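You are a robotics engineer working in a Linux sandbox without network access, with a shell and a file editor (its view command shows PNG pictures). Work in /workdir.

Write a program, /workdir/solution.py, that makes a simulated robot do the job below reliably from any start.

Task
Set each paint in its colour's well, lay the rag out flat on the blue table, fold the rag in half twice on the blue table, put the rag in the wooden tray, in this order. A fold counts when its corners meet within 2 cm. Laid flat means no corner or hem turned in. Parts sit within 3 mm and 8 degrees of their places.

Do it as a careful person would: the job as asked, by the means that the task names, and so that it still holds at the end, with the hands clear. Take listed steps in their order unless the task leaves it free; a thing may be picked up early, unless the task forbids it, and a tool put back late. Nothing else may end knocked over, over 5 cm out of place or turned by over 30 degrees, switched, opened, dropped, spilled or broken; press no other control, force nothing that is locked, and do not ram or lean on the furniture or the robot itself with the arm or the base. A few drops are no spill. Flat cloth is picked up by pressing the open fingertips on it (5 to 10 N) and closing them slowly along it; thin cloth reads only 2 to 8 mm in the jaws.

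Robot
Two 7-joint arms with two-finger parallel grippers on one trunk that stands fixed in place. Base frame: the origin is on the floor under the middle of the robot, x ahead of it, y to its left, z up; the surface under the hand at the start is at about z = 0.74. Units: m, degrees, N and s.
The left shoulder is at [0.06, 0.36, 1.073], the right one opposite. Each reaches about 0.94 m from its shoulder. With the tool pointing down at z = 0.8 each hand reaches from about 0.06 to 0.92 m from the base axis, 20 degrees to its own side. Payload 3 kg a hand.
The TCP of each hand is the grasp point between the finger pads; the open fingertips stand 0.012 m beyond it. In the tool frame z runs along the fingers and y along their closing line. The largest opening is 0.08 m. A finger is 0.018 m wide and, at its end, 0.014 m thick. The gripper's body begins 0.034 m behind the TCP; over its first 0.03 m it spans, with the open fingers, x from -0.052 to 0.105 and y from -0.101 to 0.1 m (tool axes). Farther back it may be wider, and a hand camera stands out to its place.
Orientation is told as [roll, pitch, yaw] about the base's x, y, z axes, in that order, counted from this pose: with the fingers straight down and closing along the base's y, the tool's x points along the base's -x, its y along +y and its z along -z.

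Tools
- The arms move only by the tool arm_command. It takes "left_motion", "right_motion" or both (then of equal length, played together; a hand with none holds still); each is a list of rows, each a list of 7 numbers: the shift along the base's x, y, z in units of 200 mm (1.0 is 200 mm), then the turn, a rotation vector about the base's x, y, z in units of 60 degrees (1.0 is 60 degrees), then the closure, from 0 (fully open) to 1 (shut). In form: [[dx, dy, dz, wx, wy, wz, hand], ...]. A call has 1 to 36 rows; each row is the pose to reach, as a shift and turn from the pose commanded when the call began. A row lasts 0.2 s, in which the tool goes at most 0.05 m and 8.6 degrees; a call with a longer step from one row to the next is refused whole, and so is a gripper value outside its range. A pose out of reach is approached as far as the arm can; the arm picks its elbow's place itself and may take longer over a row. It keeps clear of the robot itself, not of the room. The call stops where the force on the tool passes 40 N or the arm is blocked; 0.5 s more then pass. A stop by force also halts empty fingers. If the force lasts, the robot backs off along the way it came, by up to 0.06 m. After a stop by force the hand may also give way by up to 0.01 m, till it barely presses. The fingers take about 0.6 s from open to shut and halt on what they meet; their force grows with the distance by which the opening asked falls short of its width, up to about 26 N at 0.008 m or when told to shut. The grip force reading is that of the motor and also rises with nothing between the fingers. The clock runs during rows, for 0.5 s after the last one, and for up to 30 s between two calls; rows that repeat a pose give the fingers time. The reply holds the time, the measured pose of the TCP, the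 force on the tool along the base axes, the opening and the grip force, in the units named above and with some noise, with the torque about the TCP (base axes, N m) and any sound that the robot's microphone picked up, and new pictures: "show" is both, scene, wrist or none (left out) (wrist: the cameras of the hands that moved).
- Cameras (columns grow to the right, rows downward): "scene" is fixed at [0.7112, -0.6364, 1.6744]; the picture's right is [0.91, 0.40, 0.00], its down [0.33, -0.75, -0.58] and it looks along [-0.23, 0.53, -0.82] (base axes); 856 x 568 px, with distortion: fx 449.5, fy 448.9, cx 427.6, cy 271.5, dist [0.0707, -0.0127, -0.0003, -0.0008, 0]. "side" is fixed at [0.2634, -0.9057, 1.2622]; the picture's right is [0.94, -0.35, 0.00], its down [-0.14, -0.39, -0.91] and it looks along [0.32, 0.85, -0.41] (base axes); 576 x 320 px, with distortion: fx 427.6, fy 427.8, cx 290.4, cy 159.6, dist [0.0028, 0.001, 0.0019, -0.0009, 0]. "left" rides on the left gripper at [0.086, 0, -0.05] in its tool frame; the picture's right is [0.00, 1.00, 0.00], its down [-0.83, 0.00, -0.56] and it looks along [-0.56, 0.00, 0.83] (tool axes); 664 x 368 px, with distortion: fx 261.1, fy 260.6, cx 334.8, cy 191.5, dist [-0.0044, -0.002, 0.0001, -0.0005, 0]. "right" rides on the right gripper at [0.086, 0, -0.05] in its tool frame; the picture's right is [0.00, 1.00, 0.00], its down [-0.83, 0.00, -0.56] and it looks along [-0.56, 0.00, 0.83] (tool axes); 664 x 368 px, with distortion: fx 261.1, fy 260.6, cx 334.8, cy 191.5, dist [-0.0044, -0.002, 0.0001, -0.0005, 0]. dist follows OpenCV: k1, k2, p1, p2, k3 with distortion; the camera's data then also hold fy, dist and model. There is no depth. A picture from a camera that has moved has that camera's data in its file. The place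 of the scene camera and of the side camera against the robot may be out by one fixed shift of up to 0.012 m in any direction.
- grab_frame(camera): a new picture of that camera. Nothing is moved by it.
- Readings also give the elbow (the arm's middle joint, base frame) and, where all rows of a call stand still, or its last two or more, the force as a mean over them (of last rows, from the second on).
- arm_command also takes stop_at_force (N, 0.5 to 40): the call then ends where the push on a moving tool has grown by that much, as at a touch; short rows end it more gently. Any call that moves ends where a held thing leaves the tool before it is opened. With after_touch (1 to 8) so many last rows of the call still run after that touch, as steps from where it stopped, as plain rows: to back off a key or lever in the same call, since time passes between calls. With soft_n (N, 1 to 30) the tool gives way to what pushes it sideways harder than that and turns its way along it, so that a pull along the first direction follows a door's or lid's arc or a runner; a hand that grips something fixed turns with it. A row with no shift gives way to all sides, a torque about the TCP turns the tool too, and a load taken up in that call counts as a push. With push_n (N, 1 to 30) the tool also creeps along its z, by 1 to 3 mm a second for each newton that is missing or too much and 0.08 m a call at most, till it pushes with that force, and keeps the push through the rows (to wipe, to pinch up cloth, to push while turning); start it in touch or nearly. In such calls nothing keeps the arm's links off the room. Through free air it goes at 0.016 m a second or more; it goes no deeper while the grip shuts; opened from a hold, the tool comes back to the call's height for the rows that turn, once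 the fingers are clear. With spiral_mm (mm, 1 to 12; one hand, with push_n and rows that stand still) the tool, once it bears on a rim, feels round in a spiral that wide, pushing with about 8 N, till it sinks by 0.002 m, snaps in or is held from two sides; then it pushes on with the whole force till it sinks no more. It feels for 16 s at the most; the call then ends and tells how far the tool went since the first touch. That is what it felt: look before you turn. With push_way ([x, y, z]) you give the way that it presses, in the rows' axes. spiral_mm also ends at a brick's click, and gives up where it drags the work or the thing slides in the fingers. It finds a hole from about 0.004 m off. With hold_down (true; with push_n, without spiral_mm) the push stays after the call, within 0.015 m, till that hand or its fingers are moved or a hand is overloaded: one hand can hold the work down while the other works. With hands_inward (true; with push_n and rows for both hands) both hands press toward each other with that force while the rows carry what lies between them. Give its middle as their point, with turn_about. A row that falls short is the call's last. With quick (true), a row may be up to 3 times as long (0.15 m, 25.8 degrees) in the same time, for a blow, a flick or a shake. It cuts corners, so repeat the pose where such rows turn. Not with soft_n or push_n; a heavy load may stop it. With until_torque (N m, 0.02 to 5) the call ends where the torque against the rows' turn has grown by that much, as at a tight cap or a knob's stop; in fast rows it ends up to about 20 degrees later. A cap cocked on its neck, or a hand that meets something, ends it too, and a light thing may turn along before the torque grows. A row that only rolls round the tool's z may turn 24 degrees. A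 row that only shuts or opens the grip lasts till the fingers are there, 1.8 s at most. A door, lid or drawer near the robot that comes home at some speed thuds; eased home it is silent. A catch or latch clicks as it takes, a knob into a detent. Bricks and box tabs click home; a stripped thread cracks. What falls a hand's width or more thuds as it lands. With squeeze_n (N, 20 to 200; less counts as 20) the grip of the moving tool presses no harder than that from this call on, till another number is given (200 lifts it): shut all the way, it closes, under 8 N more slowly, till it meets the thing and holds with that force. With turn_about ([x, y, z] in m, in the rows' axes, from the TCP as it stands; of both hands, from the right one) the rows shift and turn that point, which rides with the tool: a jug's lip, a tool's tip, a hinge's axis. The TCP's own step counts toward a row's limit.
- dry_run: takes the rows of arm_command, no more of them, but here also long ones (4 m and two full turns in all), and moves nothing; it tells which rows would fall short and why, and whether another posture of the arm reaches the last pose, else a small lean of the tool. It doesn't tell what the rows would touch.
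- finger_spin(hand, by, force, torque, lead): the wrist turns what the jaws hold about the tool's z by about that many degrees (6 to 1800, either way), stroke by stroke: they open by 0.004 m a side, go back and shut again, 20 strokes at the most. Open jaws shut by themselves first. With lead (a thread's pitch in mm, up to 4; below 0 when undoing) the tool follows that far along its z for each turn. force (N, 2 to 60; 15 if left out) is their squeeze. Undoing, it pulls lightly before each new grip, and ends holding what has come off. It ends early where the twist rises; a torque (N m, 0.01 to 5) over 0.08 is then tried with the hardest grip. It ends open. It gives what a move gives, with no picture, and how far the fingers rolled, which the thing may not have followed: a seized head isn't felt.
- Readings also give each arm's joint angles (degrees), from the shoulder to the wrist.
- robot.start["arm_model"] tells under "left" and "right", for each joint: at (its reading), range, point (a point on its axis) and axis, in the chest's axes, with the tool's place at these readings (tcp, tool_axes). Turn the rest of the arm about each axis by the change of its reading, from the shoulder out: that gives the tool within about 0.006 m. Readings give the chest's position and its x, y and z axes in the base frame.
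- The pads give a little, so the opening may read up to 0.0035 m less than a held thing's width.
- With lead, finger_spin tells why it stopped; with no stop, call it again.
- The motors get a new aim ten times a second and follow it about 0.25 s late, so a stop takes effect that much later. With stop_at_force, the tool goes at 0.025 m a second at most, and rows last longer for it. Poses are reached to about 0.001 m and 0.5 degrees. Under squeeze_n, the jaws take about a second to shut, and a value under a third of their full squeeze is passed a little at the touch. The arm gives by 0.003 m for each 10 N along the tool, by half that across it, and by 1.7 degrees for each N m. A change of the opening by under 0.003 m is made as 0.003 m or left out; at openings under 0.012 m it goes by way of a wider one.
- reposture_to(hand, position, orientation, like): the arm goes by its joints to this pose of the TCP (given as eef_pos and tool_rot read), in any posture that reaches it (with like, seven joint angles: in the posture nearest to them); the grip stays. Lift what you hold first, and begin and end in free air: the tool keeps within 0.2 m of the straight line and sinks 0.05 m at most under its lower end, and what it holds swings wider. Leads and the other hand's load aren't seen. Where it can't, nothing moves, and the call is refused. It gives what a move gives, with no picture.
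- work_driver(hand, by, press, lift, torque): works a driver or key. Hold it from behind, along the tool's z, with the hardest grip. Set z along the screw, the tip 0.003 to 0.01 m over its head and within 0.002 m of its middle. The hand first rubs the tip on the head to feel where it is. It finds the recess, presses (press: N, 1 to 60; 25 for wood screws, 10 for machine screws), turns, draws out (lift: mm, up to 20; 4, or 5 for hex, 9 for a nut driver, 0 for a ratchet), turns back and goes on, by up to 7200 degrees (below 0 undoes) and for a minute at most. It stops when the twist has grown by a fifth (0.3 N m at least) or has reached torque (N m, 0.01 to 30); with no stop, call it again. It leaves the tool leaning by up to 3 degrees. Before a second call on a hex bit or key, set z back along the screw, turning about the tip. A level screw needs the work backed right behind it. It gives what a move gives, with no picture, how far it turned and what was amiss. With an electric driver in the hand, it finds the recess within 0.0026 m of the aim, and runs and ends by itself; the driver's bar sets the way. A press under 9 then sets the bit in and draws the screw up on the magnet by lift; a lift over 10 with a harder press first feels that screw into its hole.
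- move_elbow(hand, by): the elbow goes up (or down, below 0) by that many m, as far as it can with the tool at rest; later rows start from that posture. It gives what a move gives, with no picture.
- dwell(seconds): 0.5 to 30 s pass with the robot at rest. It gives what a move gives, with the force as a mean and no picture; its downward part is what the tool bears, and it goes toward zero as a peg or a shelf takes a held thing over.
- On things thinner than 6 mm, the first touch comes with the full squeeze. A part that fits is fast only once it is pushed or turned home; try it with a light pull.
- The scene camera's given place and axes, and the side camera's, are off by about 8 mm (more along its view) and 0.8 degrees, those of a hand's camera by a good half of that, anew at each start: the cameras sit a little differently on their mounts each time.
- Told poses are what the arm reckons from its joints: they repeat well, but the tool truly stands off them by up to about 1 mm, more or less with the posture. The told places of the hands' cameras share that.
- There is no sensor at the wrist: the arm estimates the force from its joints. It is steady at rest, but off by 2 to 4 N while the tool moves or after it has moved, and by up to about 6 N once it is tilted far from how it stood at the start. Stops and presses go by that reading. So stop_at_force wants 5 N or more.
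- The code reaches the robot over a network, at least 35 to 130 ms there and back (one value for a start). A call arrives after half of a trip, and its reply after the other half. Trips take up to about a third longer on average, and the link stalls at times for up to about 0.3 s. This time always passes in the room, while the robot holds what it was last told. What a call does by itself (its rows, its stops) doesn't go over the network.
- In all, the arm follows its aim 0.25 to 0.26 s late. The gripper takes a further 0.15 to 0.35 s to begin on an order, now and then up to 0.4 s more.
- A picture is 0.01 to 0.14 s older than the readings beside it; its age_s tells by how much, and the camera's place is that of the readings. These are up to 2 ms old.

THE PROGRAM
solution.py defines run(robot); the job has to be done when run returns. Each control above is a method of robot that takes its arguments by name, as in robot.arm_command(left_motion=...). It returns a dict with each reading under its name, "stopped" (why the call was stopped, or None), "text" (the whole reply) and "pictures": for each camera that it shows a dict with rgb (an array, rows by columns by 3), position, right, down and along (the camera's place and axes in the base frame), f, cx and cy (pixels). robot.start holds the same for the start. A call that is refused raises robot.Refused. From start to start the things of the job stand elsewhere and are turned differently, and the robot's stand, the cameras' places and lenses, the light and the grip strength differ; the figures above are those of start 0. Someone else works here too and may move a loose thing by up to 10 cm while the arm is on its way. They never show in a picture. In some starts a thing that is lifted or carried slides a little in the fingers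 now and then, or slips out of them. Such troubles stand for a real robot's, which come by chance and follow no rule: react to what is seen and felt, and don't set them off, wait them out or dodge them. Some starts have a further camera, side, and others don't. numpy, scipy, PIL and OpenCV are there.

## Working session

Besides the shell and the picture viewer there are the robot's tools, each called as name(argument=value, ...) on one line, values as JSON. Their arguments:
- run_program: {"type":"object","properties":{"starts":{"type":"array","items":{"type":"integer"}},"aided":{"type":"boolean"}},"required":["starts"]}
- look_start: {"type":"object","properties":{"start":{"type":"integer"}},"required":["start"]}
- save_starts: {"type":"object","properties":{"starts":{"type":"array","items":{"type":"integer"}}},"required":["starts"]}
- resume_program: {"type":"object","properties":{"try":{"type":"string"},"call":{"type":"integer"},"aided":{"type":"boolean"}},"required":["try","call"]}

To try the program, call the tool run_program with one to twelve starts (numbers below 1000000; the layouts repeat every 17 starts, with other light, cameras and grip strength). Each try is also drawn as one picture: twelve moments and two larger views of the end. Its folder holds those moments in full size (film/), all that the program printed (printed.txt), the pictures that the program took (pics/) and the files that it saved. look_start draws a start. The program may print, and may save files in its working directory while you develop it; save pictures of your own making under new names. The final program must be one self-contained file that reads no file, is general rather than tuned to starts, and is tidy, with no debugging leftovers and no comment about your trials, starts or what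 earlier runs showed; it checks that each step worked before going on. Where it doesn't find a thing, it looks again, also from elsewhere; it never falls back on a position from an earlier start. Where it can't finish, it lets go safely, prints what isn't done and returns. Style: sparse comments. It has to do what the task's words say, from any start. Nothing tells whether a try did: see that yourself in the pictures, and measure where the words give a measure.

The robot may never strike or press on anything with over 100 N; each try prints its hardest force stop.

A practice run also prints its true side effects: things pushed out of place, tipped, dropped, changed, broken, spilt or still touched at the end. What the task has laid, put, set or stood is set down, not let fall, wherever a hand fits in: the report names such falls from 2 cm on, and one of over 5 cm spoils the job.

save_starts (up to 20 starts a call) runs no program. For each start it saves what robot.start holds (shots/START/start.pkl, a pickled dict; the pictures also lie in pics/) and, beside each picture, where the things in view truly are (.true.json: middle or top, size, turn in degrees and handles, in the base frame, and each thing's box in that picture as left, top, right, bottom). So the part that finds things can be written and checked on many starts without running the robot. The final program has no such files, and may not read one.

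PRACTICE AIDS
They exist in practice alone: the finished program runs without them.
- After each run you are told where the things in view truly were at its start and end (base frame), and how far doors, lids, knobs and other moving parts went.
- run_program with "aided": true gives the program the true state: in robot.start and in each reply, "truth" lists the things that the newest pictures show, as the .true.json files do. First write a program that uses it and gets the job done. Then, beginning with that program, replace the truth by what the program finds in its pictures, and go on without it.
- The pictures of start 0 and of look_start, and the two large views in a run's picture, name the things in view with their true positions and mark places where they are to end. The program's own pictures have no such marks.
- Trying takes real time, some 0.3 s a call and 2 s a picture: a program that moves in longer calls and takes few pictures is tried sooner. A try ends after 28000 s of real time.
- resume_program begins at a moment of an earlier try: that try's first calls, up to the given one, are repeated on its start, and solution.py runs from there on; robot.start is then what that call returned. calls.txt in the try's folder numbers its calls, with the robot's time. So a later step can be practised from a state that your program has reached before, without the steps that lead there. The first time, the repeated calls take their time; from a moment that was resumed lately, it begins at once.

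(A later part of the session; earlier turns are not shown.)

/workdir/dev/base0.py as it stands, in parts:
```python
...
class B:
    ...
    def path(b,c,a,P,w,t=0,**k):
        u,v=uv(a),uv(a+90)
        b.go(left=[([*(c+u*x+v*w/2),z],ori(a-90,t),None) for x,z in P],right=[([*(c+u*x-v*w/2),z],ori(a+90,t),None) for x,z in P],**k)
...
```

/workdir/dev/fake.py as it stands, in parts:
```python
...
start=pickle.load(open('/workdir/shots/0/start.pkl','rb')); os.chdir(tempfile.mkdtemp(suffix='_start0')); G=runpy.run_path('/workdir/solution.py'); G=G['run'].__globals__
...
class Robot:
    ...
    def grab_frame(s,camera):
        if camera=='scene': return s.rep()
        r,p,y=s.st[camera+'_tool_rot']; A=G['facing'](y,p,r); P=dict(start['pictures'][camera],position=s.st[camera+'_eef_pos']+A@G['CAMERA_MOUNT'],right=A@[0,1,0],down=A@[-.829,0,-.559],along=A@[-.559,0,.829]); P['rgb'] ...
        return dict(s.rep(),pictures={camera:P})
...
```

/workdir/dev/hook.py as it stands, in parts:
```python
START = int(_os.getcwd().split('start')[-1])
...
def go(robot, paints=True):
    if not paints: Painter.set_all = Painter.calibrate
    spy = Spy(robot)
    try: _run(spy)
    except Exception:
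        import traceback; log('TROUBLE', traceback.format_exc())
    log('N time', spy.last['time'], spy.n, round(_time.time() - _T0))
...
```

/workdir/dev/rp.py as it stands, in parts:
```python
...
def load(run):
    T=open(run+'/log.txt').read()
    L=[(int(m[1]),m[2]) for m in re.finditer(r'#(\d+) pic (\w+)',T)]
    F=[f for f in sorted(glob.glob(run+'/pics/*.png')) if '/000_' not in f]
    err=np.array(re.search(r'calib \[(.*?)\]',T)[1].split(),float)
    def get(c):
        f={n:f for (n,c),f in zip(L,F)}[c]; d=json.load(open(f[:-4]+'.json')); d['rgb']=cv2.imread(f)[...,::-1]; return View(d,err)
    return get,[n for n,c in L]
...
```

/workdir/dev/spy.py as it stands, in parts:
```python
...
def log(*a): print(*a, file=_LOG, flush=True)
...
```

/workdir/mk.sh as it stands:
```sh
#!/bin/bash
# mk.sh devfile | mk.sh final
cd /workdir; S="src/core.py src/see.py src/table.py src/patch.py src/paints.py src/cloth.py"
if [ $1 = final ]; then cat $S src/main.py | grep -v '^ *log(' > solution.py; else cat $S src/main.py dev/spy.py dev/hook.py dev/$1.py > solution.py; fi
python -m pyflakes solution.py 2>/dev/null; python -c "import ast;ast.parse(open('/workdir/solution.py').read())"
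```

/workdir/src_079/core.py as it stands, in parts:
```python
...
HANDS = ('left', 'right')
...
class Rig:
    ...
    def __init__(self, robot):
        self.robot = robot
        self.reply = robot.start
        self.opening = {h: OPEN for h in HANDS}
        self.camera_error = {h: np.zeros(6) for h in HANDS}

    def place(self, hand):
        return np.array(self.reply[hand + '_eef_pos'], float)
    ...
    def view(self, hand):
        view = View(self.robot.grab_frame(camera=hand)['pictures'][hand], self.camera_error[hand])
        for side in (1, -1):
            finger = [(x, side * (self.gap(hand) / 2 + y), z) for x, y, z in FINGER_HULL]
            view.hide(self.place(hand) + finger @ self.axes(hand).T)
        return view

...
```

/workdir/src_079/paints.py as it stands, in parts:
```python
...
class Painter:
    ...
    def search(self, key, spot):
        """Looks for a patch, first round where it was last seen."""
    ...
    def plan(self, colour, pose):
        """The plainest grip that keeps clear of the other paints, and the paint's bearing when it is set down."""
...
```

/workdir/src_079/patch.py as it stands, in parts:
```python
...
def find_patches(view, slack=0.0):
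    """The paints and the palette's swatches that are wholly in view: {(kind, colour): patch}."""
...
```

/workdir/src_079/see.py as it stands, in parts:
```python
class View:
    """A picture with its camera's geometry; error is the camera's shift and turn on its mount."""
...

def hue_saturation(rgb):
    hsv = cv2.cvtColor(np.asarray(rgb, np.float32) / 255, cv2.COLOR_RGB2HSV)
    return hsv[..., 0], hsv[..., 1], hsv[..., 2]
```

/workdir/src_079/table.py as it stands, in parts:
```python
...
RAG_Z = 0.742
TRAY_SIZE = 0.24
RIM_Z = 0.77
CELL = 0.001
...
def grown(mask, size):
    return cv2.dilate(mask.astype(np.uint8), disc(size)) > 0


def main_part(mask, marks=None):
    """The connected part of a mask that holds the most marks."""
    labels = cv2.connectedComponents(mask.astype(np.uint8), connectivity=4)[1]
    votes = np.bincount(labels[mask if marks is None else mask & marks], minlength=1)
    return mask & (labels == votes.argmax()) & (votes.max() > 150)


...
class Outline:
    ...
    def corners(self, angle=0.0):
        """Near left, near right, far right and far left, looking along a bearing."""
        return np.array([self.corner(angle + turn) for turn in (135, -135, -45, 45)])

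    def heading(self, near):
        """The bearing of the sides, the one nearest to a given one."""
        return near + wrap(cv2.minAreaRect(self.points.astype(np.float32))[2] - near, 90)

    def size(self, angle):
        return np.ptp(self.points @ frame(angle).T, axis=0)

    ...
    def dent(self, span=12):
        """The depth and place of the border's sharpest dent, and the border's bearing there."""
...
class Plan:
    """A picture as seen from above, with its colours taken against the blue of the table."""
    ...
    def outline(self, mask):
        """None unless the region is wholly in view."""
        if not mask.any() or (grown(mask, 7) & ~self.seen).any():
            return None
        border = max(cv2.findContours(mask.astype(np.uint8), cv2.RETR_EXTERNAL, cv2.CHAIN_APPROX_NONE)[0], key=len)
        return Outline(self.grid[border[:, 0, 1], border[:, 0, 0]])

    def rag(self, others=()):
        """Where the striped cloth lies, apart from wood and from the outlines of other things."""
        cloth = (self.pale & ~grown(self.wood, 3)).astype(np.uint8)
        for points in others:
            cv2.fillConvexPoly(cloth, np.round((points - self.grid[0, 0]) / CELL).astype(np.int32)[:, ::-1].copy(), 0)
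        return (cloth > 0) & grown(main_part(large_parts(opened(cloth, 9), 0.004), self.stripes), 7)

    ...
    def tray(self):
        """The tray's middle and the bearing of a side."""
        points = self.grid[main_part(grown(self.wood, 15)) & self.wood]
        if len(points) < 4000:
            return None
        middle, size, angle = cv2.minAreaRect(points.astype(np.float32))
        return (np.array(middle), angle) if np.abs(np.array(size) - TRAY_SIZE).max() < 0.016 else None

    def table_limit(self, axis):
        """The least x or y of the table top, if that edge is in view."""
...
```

View /workdir/dev/a.png

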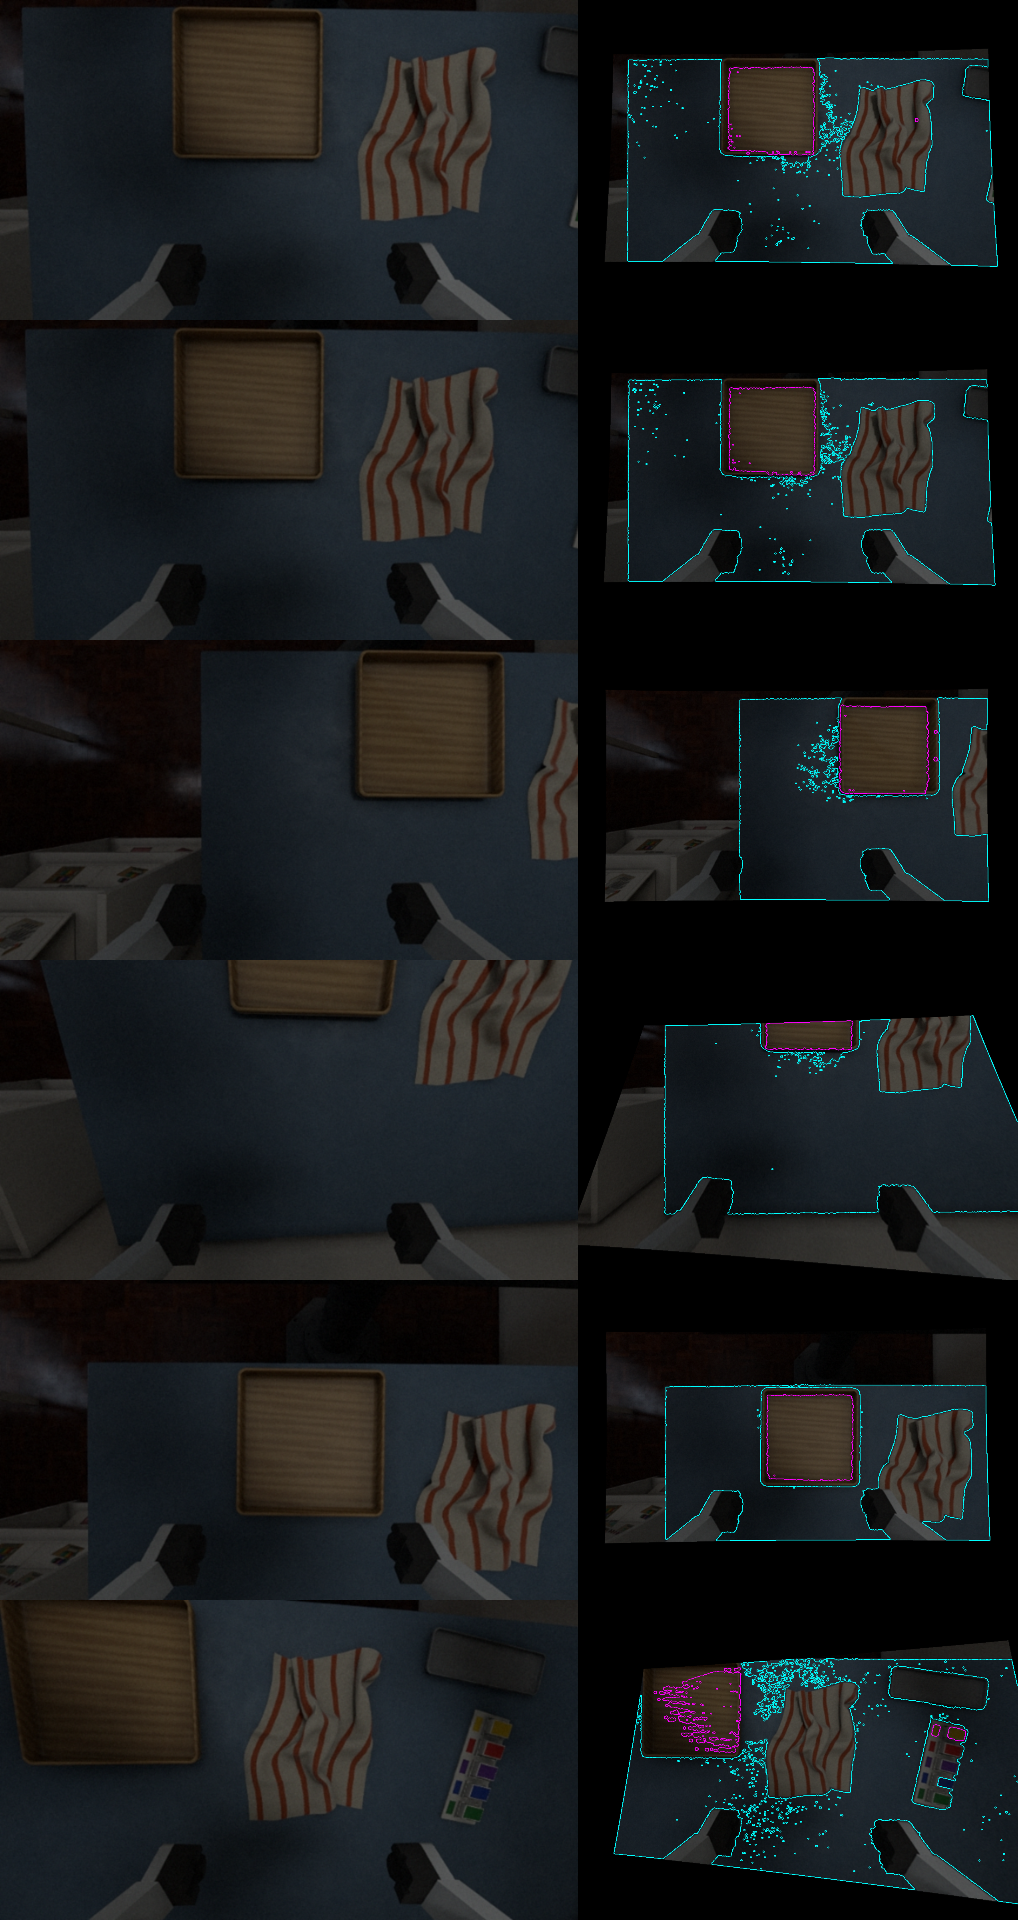

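```bash
cd /workdir; cat > dev/bright.py <<'E'
exec(open('/workdir/dev/intray.py').read().split('def last')[0])
import os,pickle
out={}
for run in sorted(glob.glob('/workdir/runs/*_start*'))+sorted(glob.glob('/workdir/shots/*')):
    s=int(re.search(r'(\d+)$',run)[1])
    for h in HANDS:
        if (s,h) in out: continue
        fs=glob.glob(run+f'/pics/000_{h}.png')+glob.glob(run+f'/pics/*_{h}.png')
        if not fs: continue
        rgb=cv2.imread(fs[0])[...,::-1]
        hue,sat,_=hue_saturation(rgb); b=rgb[(np.abs(hue-212)<22)&(sat>0.08)]
        if len(b)>5000: out[s,h]=(np.median(b,0),fs[0])
pickle.dump(out,open('/workdir/dev/bright.pkl','wb'))
for h in HANDS:
    L=sorted([(v[0].mean(),k[0],v[0]) for k,v in out.items() if k[1]==h],key=lambda x:x[0])
    print(h,len(L)); print([ (s,c.astype(int).tolist()) for m,s,c in L[:10]]); print([ (s,c.astype(int).tolist()) for m,s,c in L[-6:]])
    print(np.percentile([m for m,s,c in L],[1,5,25,50,75,95,99]))
print(out[504,'right'],out[504,'left'])
E
python dev/bright.py; ls shots | wc -l
```

```text
left 167
[(282, [57, 69, 83]), (23, [61, 75, 89]), (290, [65, 77, 85]), (220, [65, 76, 87]), (1, [63, 77, 92]), (247, [67, 79, 88]), (246, [63, 78, 93]), (307, [70, 82, 88]), (230, [68, 81, 92]), (275, [65, 79, 97])]
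[(509, [103, 120, 134]), (14, [106, 122, 134]), (276, [102, 122, 143]), (294, [108, 124, 139]), (3, [105, 133, 161]), (250, [126, 148, 167])]
[ 75.44   80.333  90.5    97.    105.333 117.9   126.84 ]
right 167
[(504, [22, 29, 35]), (210, [58, 64, 73]), (329, [56, 69, 80]), (253, [54, 69, 88]), (244, [63, 71, 81]), (380, [58, 71, 86]), (44, [57, 73, 90]), (289, [61, 74, 89]), (290, [64, 75, 85]), (142, [64, 76, 85])]
[(286, [109, 118, 130]), (294, [97, 124, 147]), (19, [106, 125, 138]), (237, [107, 122, 142]), (12, [111, 127, 140]), (284, [111, 133, 149])]
[ 67.2    74.767  85.833  94.333 102.167 117.633 124.46 ]
(array([22., 29., 35.]), '/workdir/runs/079_start504/pics/000_right.png') (array([ 87., 100., 112.]), '/workdir/runs/079_start504/pics/000_left.png')
17
```

```bash
cd /workdir; cat > dev/t504b.py <<'E'
exec(open('/workdir/dev/intray.py').read().split('def last')[0])
f=sys.argv[1]
d=json.load(open(f[:-4]+'.json')); d['rgb']=cv2.imread(f)[...,::-1].copy(); v=View(d)
p=Plan(v,RIM_Z); rgb=v.plan(p.grid,RIM_Z,v.rgb.astype(np.float32))[0]
hue, saturation, _ = hue_saturation(v.rgb)
med=np.median(v.rgb[(np.abs(hue - 212) < 22) & (saturation > 0.08)],0); print(med)
c=np.round((p.grid[p.wood].mean(0)-p.grid[0,0])/CELL).astype(int)
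for y in list(range(c[1]-132,c[1]-96,2)):
    q=rgb[c[0]-40:c[0]+40,y]/med; print(y-c[1], (q.mean(0)*med).round(), 'red',q[:,0].mean().round(2),'cool',(q[:,2]/q[:,0]).mean().round(2),(q[:,2]/q[:,0]).std().round(2),'green',(q[:,1]/q[:,0]).mean().round(2),(q[:,1]/q[:,0]).std().round(2))
E
python dev/t504b.py runs/079_start504/pics/134_right.png
```

```text
[23. 29. 34.]
-132 [20. 25. 29.] red 0.86 cool 1.01 0.05 green 1.0 0.04
-130 [20. 25. 30.] red 0.88 cool 0.99 0.05 green 0.98 0.04
-128 [20. 25. 29.] red 0.87 cool 1.0 0.05 green 0.99 0.04
-126 [20. 24. 29.] red 0.85 cool 1.02 0.06 green 1.0 0.05
-124 [19. 24. 28.] red 0.84 cool 0.99 0.05 green 0.98 0.04
-122 [20. 22. 25.] red 0.86 cool 0.86 0.05 green 0.9 0.04
-120 [30. 27. 24.] red 1.32 cool 0.54 0.04 green 0.72 0.03
-118 [49. 40. 29.] red 2.15 cool 0.4 0.02 green 0.64 0.02
-116 [52. 40. 26.] red 2.25 cool 0.34 0.02 green 0.61 0.02
-114 [40. 29. 16.] red 1.76 cool 0.26 0.02 green 0.56 0.02
-112 [33. 22. 11.] red 1.43 cool 0.22 0.02 green 0.54 0.02
-110 [32. 22. 11.] red 1.38 cool 0.23 0.03 green 0.54 0.02
-108 [34. 24. 13.] red 1.49 cool 0.26 0.02 green 0.56 0.02
-106 [39. 30. 19.] red 1.71 cool 0.32 0.02 green 0.59 0.02
-104 [47. 37. 27.] red 2.02 cool 0.39 0.02 green 0.63 0.01
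-102 [49. 40. 29.] red 2.15 cool 0.4 0.02 green 0.64 0.02
-100 [51. 41. 30.] red 2.21 cool 0.39 0.01 green 0.64 0.02
-98 [53. 42. 31.] red 2.28 cool 0.39 0.01 green 0.63 0.01
```

```bash
cd /workdir; python - <<'E'
import cv2,numpy as np
r='runs/079_start504/pics/'
a=[cv2.resize(cv2.imread(r+f'000_{c}.png'),(560,320)) for c in ('right','left','scene')]
cv2.imwrite('dev/a.png',np.hstack(a))
E
cat runs/079_start504/pics/000_right.json | head -c 600
```

```text
{"position": [0.5228, -0.1178, 1.0589], "right": [-0.0015, 1.0, 0.0005], "down": [0.8267, 0.0009, 0.5626], "along": [0.5626, 0.0013, -0.8267], "f": 261.1, "cx": 334.8, "cy": 191.5, "fy": 260.6, "dist": [-0.0044, -0.002, 0.0001, -0.0005, 0], "model": "radial", "age_s": 0.024}
```

View /workdir/dev/a.png

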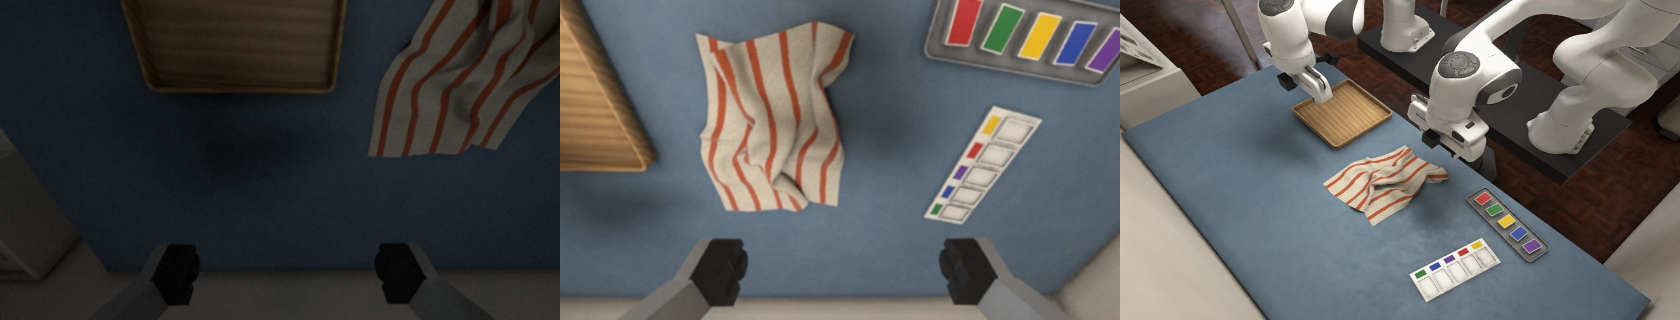

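save_starts(starts=[1000,1001,1002,1003,1004,1005,1006,1007,1008,1009,1010,1011,1012,1013,1014,1015,1016,1017,1018,1019])

```text
shots/1000: start.pkl, pics/000_scene.true.json, pics/000_right.true.json, pics/000_left.true.json, pics/000_side.true.json
shots/1001: start.pkl, pics/000_scene.true.json, pics/000_right.true.json, pics/000_left.true.json, pics/000_side.true.json
shots/1002: start.pkl, pics/000_scene.true.json, pics/000_right.true.json, pics/000_left.true.json, pics/000_side.true.json
shots/1003: start.pkl, pics/000_scene.true.json, pics/000_right.true.json, pics/000_left.true.json, pics/000_side.true.json
shots/1004: start.pkl, pics/000_scene.true.json, pics/000_right.true.json, pics/000_left.true.json, pics/000_side.true.json
shots/1005: start.pkl, pics/000_scene.true.json, pics/000_right.true.json, pics/000_left.true.json, pics/000_side.true.json
shots/1006: start.pkl, pics/000_scene.true.json, pics/000_right.true.json, pics/000_left.true.json, pics/000_side.true.json
shots/1007: start.pkl, pics/000_scene.true.json, pics/000_right.true.json, pics/000_left.true.json, pics/000_side.true.json
shots/1008: start.pkl, pics/000_scene.true.json, pics/000_right.true.json, pics/000_left.true.json, pics/000_side.true.json
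shots/1009: start.pkl, pics/000_scene.true.json, pics/000_right.true.json, pics/000_left.true.json, pics/000_side.true.json
shots/1010: start.pkl, pics/000_scene.true.json, pics/000_right.true.json, pics/000_left.true.json, pics/000_side.true.json
shots/1011: start.pkl, pics/000_scene.true.json, pics/000_right.true.json, pics/000_left.true.json, pics/000_side.true.json
shots/1012: start.pkl, pics/000_scene.true.json, pics/000_right.true.json, pics/000_left.true.json, pics/000_side.true.json
shots/1013: start.pkl, pics/000_scene.true.json, pics/000_right.true.json, pics/000_left.true.json, pics/000_side.true.json
shots/1014: start.pkl, pics/000_scene.true.json, pics/000_right.true.json, pics/000_left.true.json, pics/000_side.true.json
shots/1015: start.pkl, pics/000_scene.true.json, pics/000_right.true.json, pics/000_left.true.json, pics/000_side.true.json
shots/1016: start.pkl, pics/000_scene.true.json, pics/000_right.true.json, pics/000_left.true.json, pics/000_side.true.json
shots/1017: start.pkl, pics/000_scene.true.json, pics/000_right.true.json, pics/000_left.true.json, pics/000_side.true.json
shots/1018: start.pkl, pics/000_scene.true.json, pics/000_right.true.json, pics/000_left.true.json, pics/000_side.true.json
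shots/1019: start.pkl, pics/000_scene.true.json, pics/000_right.true.json, pics/000_left.true.json, pics/000_side.true.json
```

```bash
cd /workdir; sed -i "s/for h in HANDS:/for h in HANDS+('scene','side'):/" dev/bright.py; python dev/bright.py; python - <<'E'
import pickle,numpy as np,cv2
o=pickle.load(open('/workdir/dev/bright.pkl','rb'))
# noise and colour cast
R=[]
for (s,h),(c,f) in o.items():
    if h in('left','right'):
        im=cv2.imread(f)[...,::-1].astype(np.float32)
        hp=im-cv2.GaussianBlur(im,(0,0),2)
        m=np.abs(im/c-1).max(-1)<0.15
        n=1.48*np.median(np.abs(hp[m]),0)
        R.append((s,h,n.mean()/c.mean(),c[2]/c[0],c[1]/c[0],n.mean()))
for k in (2,3,4,5):
    L=sorted(R,key=lambda r:r[k]); print(k,[(r[0],r[1][0],round(float(r[k]),3)) for r in L[:4]+[L[len(L)//2]]+L[-6:]])
E
```

```text
left 187
[(282, [57, 69, 83]), (23, [61, 75, 89]), (290, [65, 77, 85]), (220, [65, 76, 87]), (1, [63, 77, 92]), (247, [67, 79, 88]), (246, [63, 78, 93]), (1016, [63, 78, 94]), (307, [70, 82, 88]), (230, [68, 81, 92])]
[(509, [103, 120, 134]), (14, [106, 122, 134]), (276, [102, 122, 143]), (294, [108, 124, 139]), (3, [105, 133, 161]), (250, [126, 148, 167])]
[ 75.573  80.333  90.167  97.333 105.667 117.9   124.973]
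right 187
[(504, [22, 29, 35]), (210, [58, 64, 73]), (329, [56, 69, 80]), (253, [54, 69, 88]), (244, [63, 71, 81]), (380, [58, 71, 86]), (44, [57, 73, 90]), (289, [61, 74, 89]), (290, [64, 75, 85]), (142, [64, 76, 85])]
[(1017, [103, 120, 142]), (294, [97, 124, 147]), (19, [106, 125, 138]), (237, [107, 122, 142]), (12, [111, 127, 140]), (284, [111, 133, 149])]
[ 67.867  75.1    86.     94.333 103.167 118.033 123.993]
scene 186
[(329, [40, 49, 57]), (312, [66, 76, 88]), (176, [63, 78, 91]), (279, [65, 78, 92]), (30, [70, 80, 89]), (1009, [66, 81, 96]), (210, [69, 82, 96]), (295, [76, 83, 88]), (380, [69, 82, 96]), (465, [69, 84, 96])]
[(212, [111, 134, 161]), (228, [115, 140, 158]), (294, [119, 139, 157]), (273, [120, 140, 161]), (19, [124, 143, 155]), (226, [115, 142, 168])]
[ 77.233  83.     98.333 108.5   119.583 134.667 140.383]
side 187
[(380, [62, 69, 79]), (246, [59, 71, 80]), (30, [60, 71, 80]), (346, [63, 72, 81]), (289, [64, 73, 81]), (285, [58, 74, 88]), (1009, [61, 73, 86]), (1004, [62, 73, 86]), (214, [62, 74, 86]), (465, [64, 75, 83])]
[(502, [94, 115, 139]), (279, [98, 121, 146]), (91, [102, 122, 143]), (297, [106, 124, 145]), (221, [107, 129, 151]), (12, [141, 165, 182])]
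[ 70.287  74.2    83.667  91.     97.833 111.9   125.56 ]
(array([22., 29., 35.]), '/workdir/runs/079_start504/pics/000_right.png') (array([ 87., 100., 112.]), '/workdir/runs/079_start504/pics/000_left.png')
2 [(205, 'l', 0.007), (508, 'l', 0.007), (1007, 'r', 0.007), (431, 'r', 0.007), (125, 'r', 0.014), (510, 'r', 0.028), (273, 'r', 0.028), (219, 'r', 0.031), (275, 'l', 0.031), (289, 'r', 0.032), (504, 'r', 0.047)]
3 [(510, 'r', 1.141), (296, 'l', 1.157), (312, 'l', 1.163), (511, 'r', 1.184), (176, 'l', 1.4), (222, 'r', 1.618), (0, 'l', 1.623), (249, 'l', 1.623), (253, 'r', 1.63), (258, 'l', 1.634), (258, 'r', 1.724)]
4 [(511, 'r', 1.061), (510, 'r', 1.064), (312, 'l', 1.075), (286, 'r', 1.083), (95, 'l', 1.198), (16, 'r', 1.3), (222, 'r', 1.303), (0, 'l', 1.312), (504, 'r', 1.318), (205, 'r', 1.32), (258, 'r', 1.355)]
5 [(431, 'r', 0.715), (205, 'l', 0.73), (210, 'l', 0.743), (298, 'l', 0.755), (504, 'r', 1.333), (18, 'l', 2.463), (228, 'r', 2.475), (235, 'l', 2.479), (275, 'l', 2.487), (509, 'r', 2.492), (1002, 'l', 2.578)]
```

```bash
cd /workdir; cat > dev/expo.py <<'E'
import numpy as np,cv2
def _lin(x): x=x/255.; return np.where(x<0.04045,x/12.92,((x+0.055)/1.055)**2.4)
def _enc(l): l=np.clip(l,0,1); return 255*np.where(l<0.0031308,l*12.92,1.055*np.maximum(l,1e-9)**(1/2.4)-0.055)
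_rng=np.random.default_rng(0)
def expose(rgb,gain,noise=1.3):
    out=_enc(_lin(np.arange(256.))*gain).astype(np.float32)[rgb]
    if gain<1:
        n=_rng.normal(0,1,rgb.shape).astype(np.float32)*0.6+_rng.normal(0,1,rgb.shape[:2]+(1,)).astype(np.float32)*0.8
        n=cv2.GaussianBlur(n,(0,0),0.5); out=out+n/n.std()*noise
    return np.clip(np.round(out),0,255).astype(np.uint8)
E
python - <<'E'
import pickle,numpy as np,cv2,sys
sys.path.insert(0,'/workdir/dev')
from expo import *
o=pickle.load(open('/workdir/dev/bright.pkl','rb'))
R=[]
for (s,h),(c,f) in o.items():
    if h in('left','right'):
        im=cv2.imread(f); R.append((np.median(im)/c.mean(),np.median(im)))
R=np.array(R); print(np.percentile(R,[0,1,5,50,95,99,100],axis=0))
def nz(im,sl):
    im=im[sl].astype(np.float32); hp=im-cv2.GaussianBlur(im,(0,0),3); x=hp.reshape(-1,3)
    print(im.mean((0,1)),x.std(0),np.corrcoef(x.T)[0].round(2),np.corrcoef(hp[:,1:,1].ravel(),hp[:,:-1,1].ravel())[0,1].round(2))
d=cv2.imread('/workdir/runs/079_start504/pics/131_right.png'); nz(d,np.s_[120:230,250:450])
e=cv2.imread('/workdir/runs/078_start293/pics/371_right.png'); nz(e,np.s_[60:230,450:640]); nz(expose(e,0.07),np.s_[60:230,450:640])
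E
cat > dev/traysz.py <<'E'
exec(open('/workdir/dev/intray.py').read().split('def last')[0])
from multiprocessing import Pool
def one(run):
    out=[]
    for f in sorted(glob.glob(run+'/pics/*_right.png'))[1:]:
        d=json.load(open(f[:-4]+'.json'))
        if abs(d['position'][2]-1.14)>0.03 or d['along'][2]>-0.95: continue
        d['rgb']=cv2.imread(f)[...,::-1].copy(); v=View(d); p=Plan(v,RIM_Z)
        m=main_part(grown(p.wood,15))&p.wood
        if m.sum()<15000 or (grown(m,41)&~p.seen).any(): continue
        out.append((f,sorted(cv2.minAreaRect(p.grid[m].astype(np.float32))[1])))
    return out
R=sum(Pool(8).map(one,sorted(sum((glob.glob(f'/workdir/runs/{r}_start*') for r in sys.argv[1:]),[]))),[])
json.dump([f for f,s in R],open('/workdir/dev/traypics.json','w'))
S=np.array([s for f,s in R]); print(len(S),np.percentile(S,[0,1,5,50,95,99,100],axis=0))
for f,s in R:
    if s[0]<0.23 or s[1]>0.25: print(f,np.array(s))
E
nproc; python dev/traysz.py 070 071 072 073 078 079
```

```text
[[  0.88549618  32.        ]
 [  0.92011129  78.73      ]
 [  0.97093304  85.65      ]
 [  1.07295468 103.        ]
 [  1.17182748 123.        ]
 [  1.22867979 129.        ]
 [  1.26976744 145.        ]]
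[40.443047 34.135456 27.001272] [1.4419141 1.4502392 1.4429146] [1.   0.78 0.77] 0.38
[187.7855  171.24928 155.91338] [1.582684  1.6193098 1.6784171] [1.   0.81 0.81] 0.46
[52.621113 47.15845  42.07972 ] [1.3875003 1.3979666 1.4075613] [1.   0.64 0.64] 0.25
2
465 [[0.217 0.219]
 [0.228 0.232]
 [0.233 0.234]
 [0.238 0.239]
 [0.245 0.248]
 [0.248 0.253]
 [0.248 0.256]]
/workdir/runs/070_start380/pics/024_right.png [0.242 0.252]
/workdir/runs/070_start397/pics/024_right.png [0.242 0.25 ]
/workdir/runs/070_start40/pics/023_right.png [0.245 0.253]
/workdir/runs/070_start414/pics/022_right.png [0.242 0.252]
/workdir/runs/071_start12/pics/043_right.png [0.228 0.228]
/workdir/runs/072_start23/pics/022_right.png [0.244 0.256]
/workdir/runs/072_start40/pics/023_right.png [0.245 0.255]
/workdir/runs/073_start245/pics/174_right.png [0.248 0.254]
/workdir/runs/073_start253/pics/140_right.png [0.228 0.238]
/workdir/runs/078_start296/pics/146_right.png [0.244 0.255]
/workdir/runs/078_start482/pics/171_right.png [0.242 0.25 ]
/workdir/runs/079_start504/pics/125_right.png [0.218 0.222]
/workdir/runs/079_start504/pics/127_right.png [0.219 0.223]
/workdir/runs/079_start504/pics/129_right.png [0.224 0.245]
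/workdir/runs/079_start504/pics/134_right.png [0.217 0.219]
/workdir/runs/079_start508/pics/126_right.png [0.239 0.251]
```

```bash
cd /workdir; python - <<'E'
p='src/core.py'; s=open(p).read()
s=s.replace("""        self.camera_error = {h: np.zeros(6) for h in HANDS}
""","""        self.camera_error = {h: np.zeros(6) for h in HANDS}
        self.brightness = {h: np.median(robot.start['pictures'][h]['rgb']) for h in HANDS}
""")
s=s.replace("""        view = View(self.robot.grab_frame(camera=hand)['pictures'][hand], self.camera_error[hand])
""","""        picture = self.robot.grab_frame(camera=hand)['pictures'][hand]
        view = View(dict(picture, rgb=brightened(picture['rgb'], self.brightness[hand])), self.camera_error[hand])
""")
open(p,'w').write(s)
p='src/see.py'; s=open(p).read()
s=s.replace('''def hue_saturation(rgb):''','''def brightened(rgb, brightness):
    """Makes up for an underexposed camera; sRGB values grow in proportion once their offset is added."""
    gain = max((USUAL_BRIGHTNESS + SRGB_OFFSET) / (brightness + SRGB_OFFSET), 1)
    return np.clip(np.round((np.asarray(rgb, np.float32) + SRGB_OFFSET) * gain - SRGB_OFFSET), 0, 255).astype(np.uint8)


def hue_saturation(rgb):''')
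s="""

USUAL_BRIGHTNESS = 85
SRGB_OFFSET = 14
"""+s
open(p,'w').write(s)
p='src/table.py'; s=open(p).read()
s=s.replace("""        return (np.array(middle), angle) if np.abs(np.array(size) - TRAY_SIZE).max() < 0.016 else None
""","""        # Dim walls may be missing from the mask.
        return (np.array(middle), angle) if TRAY_SIZE - 0.028 < min(size) and max(size) < TRAY_SIZE + 0.018 else None
""")
open(p,'w').write(s)
E
head -12 src/see.py
cat > dev/expt.py <<'E'
exec(open('/workdir/dev/intray.py').read().split('def last')[0])
sys.path.insert(0,'/workdir/dev')
from expo import *
from multiprocessing import Pool
LEVELS=[float(x) for x in sys.argv[1].split(',')]
def mk(f,level,b0):
    d=json.load(open(f[:-4]+'.json')); rgb=cv2.imread(f)[...,::-1].copy()
    if level:
        g=((level+14)/(b0+14))**2.4
        rgb=brightened(expose(rgb,g),level)
    d['rgb']=rgb; return View(d)
def one(run):
    out={l:dict(n=0,lost=[],new=[],d=[],sz=[],rag=[],raglost=[],edge=[],tray=[]) for l in LEVELS}
    F=[f for f in sorted(glob.glob(run+'/pics/*.png')) if '/000_' not in f and re.search('_(left|right)',f)]
    firstright=next(i for i,f in enumerate(F) if 'right' in f)
    b0={h:np.median(cv2.imread(run+f'/pics/000_{h}.png')) for h in HANDS}
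    for i,f in enumerate(F):
        h='left' if 'left' in f else 'right'
        v0=mk(f,0,0)
        if i<firstright:
            if i%2: continue
            p0=find_patches(v0,0.05)
            for l in LEVELS:
                p=find_patches(mk(f,l,b0[h]),0.05); o=out[l]; o['n']+=len(p0)
                o['lost']+=[(k,f[-26:]) for k in p0 if k not in p]; o['new']+=[(k,f[-26:]) for k in p if k not in p0]
                o['d']+=[np.linalg.norm(p[k].middle-p0[k].middle) for k in p0 if k in p]
                o['sz']+=[p[k].width-p0[k].width for k in p0 if k in p]
        else:
            P0=Plan(v0,RAG_Z); r0=P0.outline(P0.rag()); e0=P0.table_limit(0); t0=Plan(v0,RIM_Z).tray() if h=='right' else None
            for l in LEVELS:
                v=mk(f,l,b0[h]); P=Plan(v,RAG_Z); o=out[l]
                if r0 and h=='left':
                    r=P.outline(P.rag())
                    if not r: o['raglost'].append(f[-26:])
                    else:
                        a=r0.heading(0); o['rag'].append((np.linalg.norm(r.corners(a)-r0.corners(a),axis=1).max(),r.size(a).mean()-r0.size(a).mean(),r.dent()[0],r0.dent()[0],f[-26:]))
                if e0: e=P.table_limit(0); o['edge'].append(e-e0 if e else 1)
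                if t0: t=Plan(v,RIM_Z).tray(); o['tray'].append(np.linalg.norm(t[0]-t0[0]) if t else 1)
    return out
R=Pool(2).map(one,[glob.glob(f'/workdir/runs/*_start{r}')[-1] for r in sys.argv[2:]])
import collections
for l in LEVELS:
    o={k:sum((r[l][k] for r in R),[] if k!='n' else 0) for k in R[0][l]}
    print('LEVEL',l,'patches',o['n'],'lost',len(o['lost']),dict(collections.Counter(k for k,f in o['lost'])),'new',len(o['new']),dict(collections.Counter(k for k,f in o['new'])))
    print(' shift mm',np.percentile(o['d'],[50,95,100])*1000,'width',np.percentile(o['sz'],[5,50,95])*1000)
    A=np.array([x[:4] for x in o['rag']]); print(' rag',len(A),'lost',o['raglost'][:8],len(o['raglost']),'\n',np.percentile(A,[5,50,90,100],axis=0).T*1000,[x[4] for x in o['rag'] if x[0]>0.01][:8])
    print(' edge',np.percentile(np.abs(o['edge']),[50,90,100])*1000,'tray',np.percentile(o['tray'],[50,90,100])*1000, (np.array(o['tray'])==1).sum(),len(o['tray']))
E
time python dev/expt.py 28,170 500 502 508 510 511 293
```

```text
USUAL_BRIGHTNESS = 85
SRGB_OFFSET = 14


class View:
    """A picture with its camera's geometry; error is the camera's shift and turn on its mount."""

    def __init__(self, picture, error=np.zeros(6)):
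        self.picture = picture
        self.rgb = np.asarray(picture['rgb'])
LEVEL 28.0 patches 416 lost 7 {('swatch', 'green'): 4, ('swatch', 'purple'): 1, ('swatch', 'red'): 1, ('swatch', 'blue'): 1} new 0 {}
 shift mm [0.029 0.15  4.164] width [-0.147  0.01   0.285]
 rag 88 lost [] 0 
 [[ 0.56   1.011  2.156 18.   ]
 [-0.     0.553  1.173  1.936]
 [ 1.499  2.     6.573 10.847]
 [ 1.499  1.688  6.824 10.381]] ['start508/pics/325_left.png', 'start293/pics/315_left.png']
 edge [  0.137   0.489 164.977] tray [   0.354    5.26  1000.   ] 1 50
LEVEL 170.0 patches 416 lost 4 {('swatch', 'red'): 1, ('swatch', 'yellow'): 1, ('swatch', 'green'): 1, ('swatch', 'blue'): 1} new 1 {('swatch', 'green'): 1}
 shift mm [0.033 0.185 0.297] width [-0.707 -0.071  0.011]
 rag 87 lost ['start502/pics/134_left.png'] 1 
 [[ 0.     0.707  1.449  8.602]
 [-0.5   -0.032  0.029  2.   ]
 [ 1.499  1.993  6.92  12.   ]
 [ 1.499  1.6    4.215 10.381]] []
 edge [   0.005    0.176 1000.   ] tray [   0.575    2.867 1000.   ] 2 50
real	1m49.404s
user	3m15.860s
sys	0m10.117s
```

```bash
cd /workdir; cat dev/spy.py; cat dev/hook.py; cat dev/r3.py
```

```text
import os as _os, time as _time, json as _json
_LOG = open('log.txt', 'w')
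def log(*a): print(*a, file=_LOG, flush=True)
np.set_printoptions(precision=4, suppress=True, linewidth=200)
_T0 = _time.time(); LIMIT = 3000
class Spy:
    def __init__(s, r):
        s.r = r; s.start = r.start; s.Refused = r.Refused; s.n = 0; s.truth = r.start.get('truth'); s.last = r.start
    def __getattr__(s, name):
        f = getattr(s.r, name)
        def call(**k):
            t0 = _time.time()
            if t0 - _T0 > LIMIT: raise SystemError('time')
            r = f(**k); s.n += name != 'dry_run'
            if r.get('truth'): s.truth = r['truth']
            if name == 'dry_run': return r
            if name == 'grab_frame':
                log(f"#{s.n} pic {k['camera']}")
                if r.get('truth'): _json.dump(r['truth'], open(f'truth_{s.n}.json', 'w'))
                return r
            s.last = r
            hs = [h for h in ('left', 'right') if h + '_motion' in k or k.get('hand') == h]
            o = ' '.join(f'{a}={v}' for a, v in k.items() if not a.endswith('_motion'))
            log(f"#{s.n} t={r.get('time')} ({_time.time()-t0:.0f}s) {name if name!='arm_command' else len(k[hs[0]+'_motion'])} {o}")
            for h in hs: log(f"    {h[0]} {r[h+'_eef_pos']} {r[h+'_tool_rot']} F={r[h+'_contact_force']} gap={r[h+'_finger_gap']} gf={r[h+'_grasp_force']} q={[round(x) for x in r[h+'_joint angles']]}")
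            if r.get('stopped'): log('    STOP', r['stopped'])
            for l in r['text'].split('\n'):
                if l and not l.startswith(('left_', 'right_', 'time', 'chest', 'stopped in', 'stops so far')) and 'joints allow' not in l: log('    TEXT', l)
            return r
        return call
    def thing(s, name): return [t for t in s.truth if t['name'] == name]
def variant(tag):
    for i in range(100):
        try: _os.mkdir(f'/tmp/var_{tag}_{i}'); return i
        except FileExistsError: pass

START = int(_os.getcwd().split('start')[-1])
import sys as _sys
def I(a): return np.round(np.asarray(a, float) * 1000).astype(int)
def UV(spy, name, o=(0, 0), fresh=False):
    if not spy.truth: return
    if fresh: spy.grab_frame(camera='scene')
    t = spy.thing('rag')
    if not t or 'own_corners' not in t[0]: return
    t = t[0]; c = np.array(t['own_corners']); d = c[:, :2] - o; D = lambda i, j: int(1000 * np.linalg.norm(c[i] - c[j]))
    log('UV', name, 'u', I(d[:, 0]), 'v', I(d[:, 1]), 'z', I(c[:, 2] - 0.74), 'max', max(D(i, j) for i in range(4) for j in range(4)), 'top', round(t['top_z'] * 1000 - 740), 'open', t['lies_open'])
    return c
def _wrap(cls, name, after):
    f = getattr(cls, name)
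    def g(s, *a, **k):
        who = _sys._getframe(1).f_code.co_name; log('>>', name, 'from', who); r = f(s, *a, **k); after(s, r, who); return r
    setattr(cls, name, g)
_view = Rig.view
def _v(s, h): s.last_view = _view(s, h); return s.last_view
Rig.view = _v
_N = {}
def _tag(who): _N[who] = _N.get(who, 0) + 1; return f'{who}{_N[who]}'
def _shot(view, name, middle, z, points=None):
    g = make_grid(middle, 0.21, 0.001); im = view.plan(g, z)[0][..., ::-1].copy()
    if points is not None: cv2.polylines(im, [np.round((points - g[0, 0]) / 0.001).astype(np.int32)[:, ::-1].copy()], True, (0, 255, 0))
    cv2.imwrite(f't_{name}.png', im[::-1, ::-1])
def _look(s, rag, who):
    n = _tag(who); _shot(s.rig.last_view, n, rag.middle, RAG_Z, rag.points); c = rag.corners(); a = rag.heading(0)
    log('SEE', n, 'u', I(c[:, 0] - s.edge), 'v', I(c[:, 1]), 'size', I(rag.size(a)), 'angle', round(a, 1), 'area', round(rag.area / 0.1024, 3)); UV(s.rig.robot, n, (s.edge, 0))
_wrap(Folder, 'look', _look)
def _scoop(s, r, who):
    n = _tag('shut_' + who); log('N', n, r, s.rig.gap('left'), s.rig.gap('right')); UV(s.rig.robot, n, (s.edge, 0), True)
_wrap(Folder, 'scoop', _scoop)
for _n in ('first_fold', 'second_fold', 'lay_flat', 'take_square', 'lay_in_tray', 'turn_over'): _wrap(Folder, _n, lambda s, r, who, n=_n: log('N', n, r))
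def _tray(s, r, who):
    n = _tag('tray'); _shot(s.rig.last_view, n, s.tray.middle, 0.748); log('N in_tray', r, s.rag and I(s.rag.size(s.rag.heading(0)))); UV(s.rig.robot, n, s.tray.middle)
_wrap(Folder, 'in_tray', _tray)
def _find(s, r, who):
    t = s.rig.robot.truth and s.rig.robot.thing('wooden tray')
    log('TRAY', I(s.middle), round(s.angle), t and (I(s.middle - t[0]['centre'][:2]), round(wrap(s.angle - t[0]['yaw'], 90), 1)))
_wrap(Tray, 'find', _find)
_follow = Folder.follow
def _f(s, poses, **k):
    r = _follow(s, poses, **k); who = _sys._getframe(1).f_code.co_name
    if PICS and k.get('rest') and who == 'scoop':
        n = _tag(who)
        for h in poses[0]: cv2.imwrite(f'v_{n}_{h[0]}.png', _view(s.rig, h).rgb[..., ::-1])
    return r
Folder.follow = _f; PICS = True

_run = run
def go(robot, paints=True):
    if not paints: Painter.set_all = Painter.calibrate
    spy = Spy(robot)
    try: _run(spy)
    except Exception:
        import traceback; log('TROUBLE', traceback.format_exc())
    log('N time', spy.last['time'], spy.n, round(_time.time() - _T0))
def resumed(robot, run):
    import re
    L = open(f'/workdir/runs/{run:03d}_start{START}/log.txt').read().split('\n'); spy = Spy(robot); rig = Rig(spy); f = Folder(rig)
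    rig.opening = {h: rig.gap(h) for h in HANDS}
    rig.camera_error['left'] = np.array(re.search(r'\[(.*?)\]', [l for l in L if l.startswith('calib')][-1])[1].split(), float)
    f.edge, f.lane, f.end = np.array(next(l for l in L if l.startswith('N table')).split()[2::2], float) / 1000
    f.palette = object.__new__(Palette); f.palette.middle = np.array([0.6, 0.7]); f.palette.angle = 0
    return spy, rig, f

def run(robot): go(robot)
```

```bash
cd /workdir; { cat dev/expo.py; cat <<'E'
LEV = {520: (28, 28), 521: (28, 28), 522: (25, 0), 523: (40, 40), 524: (28, 175), 525: (175, 175), 526: (175, 28), 527: (185, 185), 528: (160, 160), 529: (30, 30), 530: (175, 175)}.get(START, (0, 0))
class Dim:
    def __init__(s, r):
        s.r = r; s.Refused = r.Refused; s.start = dict(r.start); s.start['pictures'] = dict(r.start['pictures']); s.g = {}
        for h, l in zip(HANDS, LEV):
            p = r.start['pictures'][h]
            if l:
                s.g[h] = ((l + 14) / (np.median(p['rgb']) + 14)) ** 2.4
                s.start['pictures'][h] = dict(p, rgb=expose(np.asarray(p['rgb']), s.g[h]))
    def __getattr__(s, n): return getattr(s.r, n)
    def grab_frame(s, camera):
        r = s.r.grab_frame(camera=camera)
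        if camera in s.g: r['pictures'][camera]['rgb'] = expose(np.asarray(r['pictures'][camera]['rgb']), s.g[camera])
        return r
def run(robot):
    log('VAR', LEV); go(Dim(robot))
E
} > dev/x1.py; ./mk.sh x1; python dev/fake.py | tail -3
```

```text
N time 0.0 307 13
Done
307 calls
```

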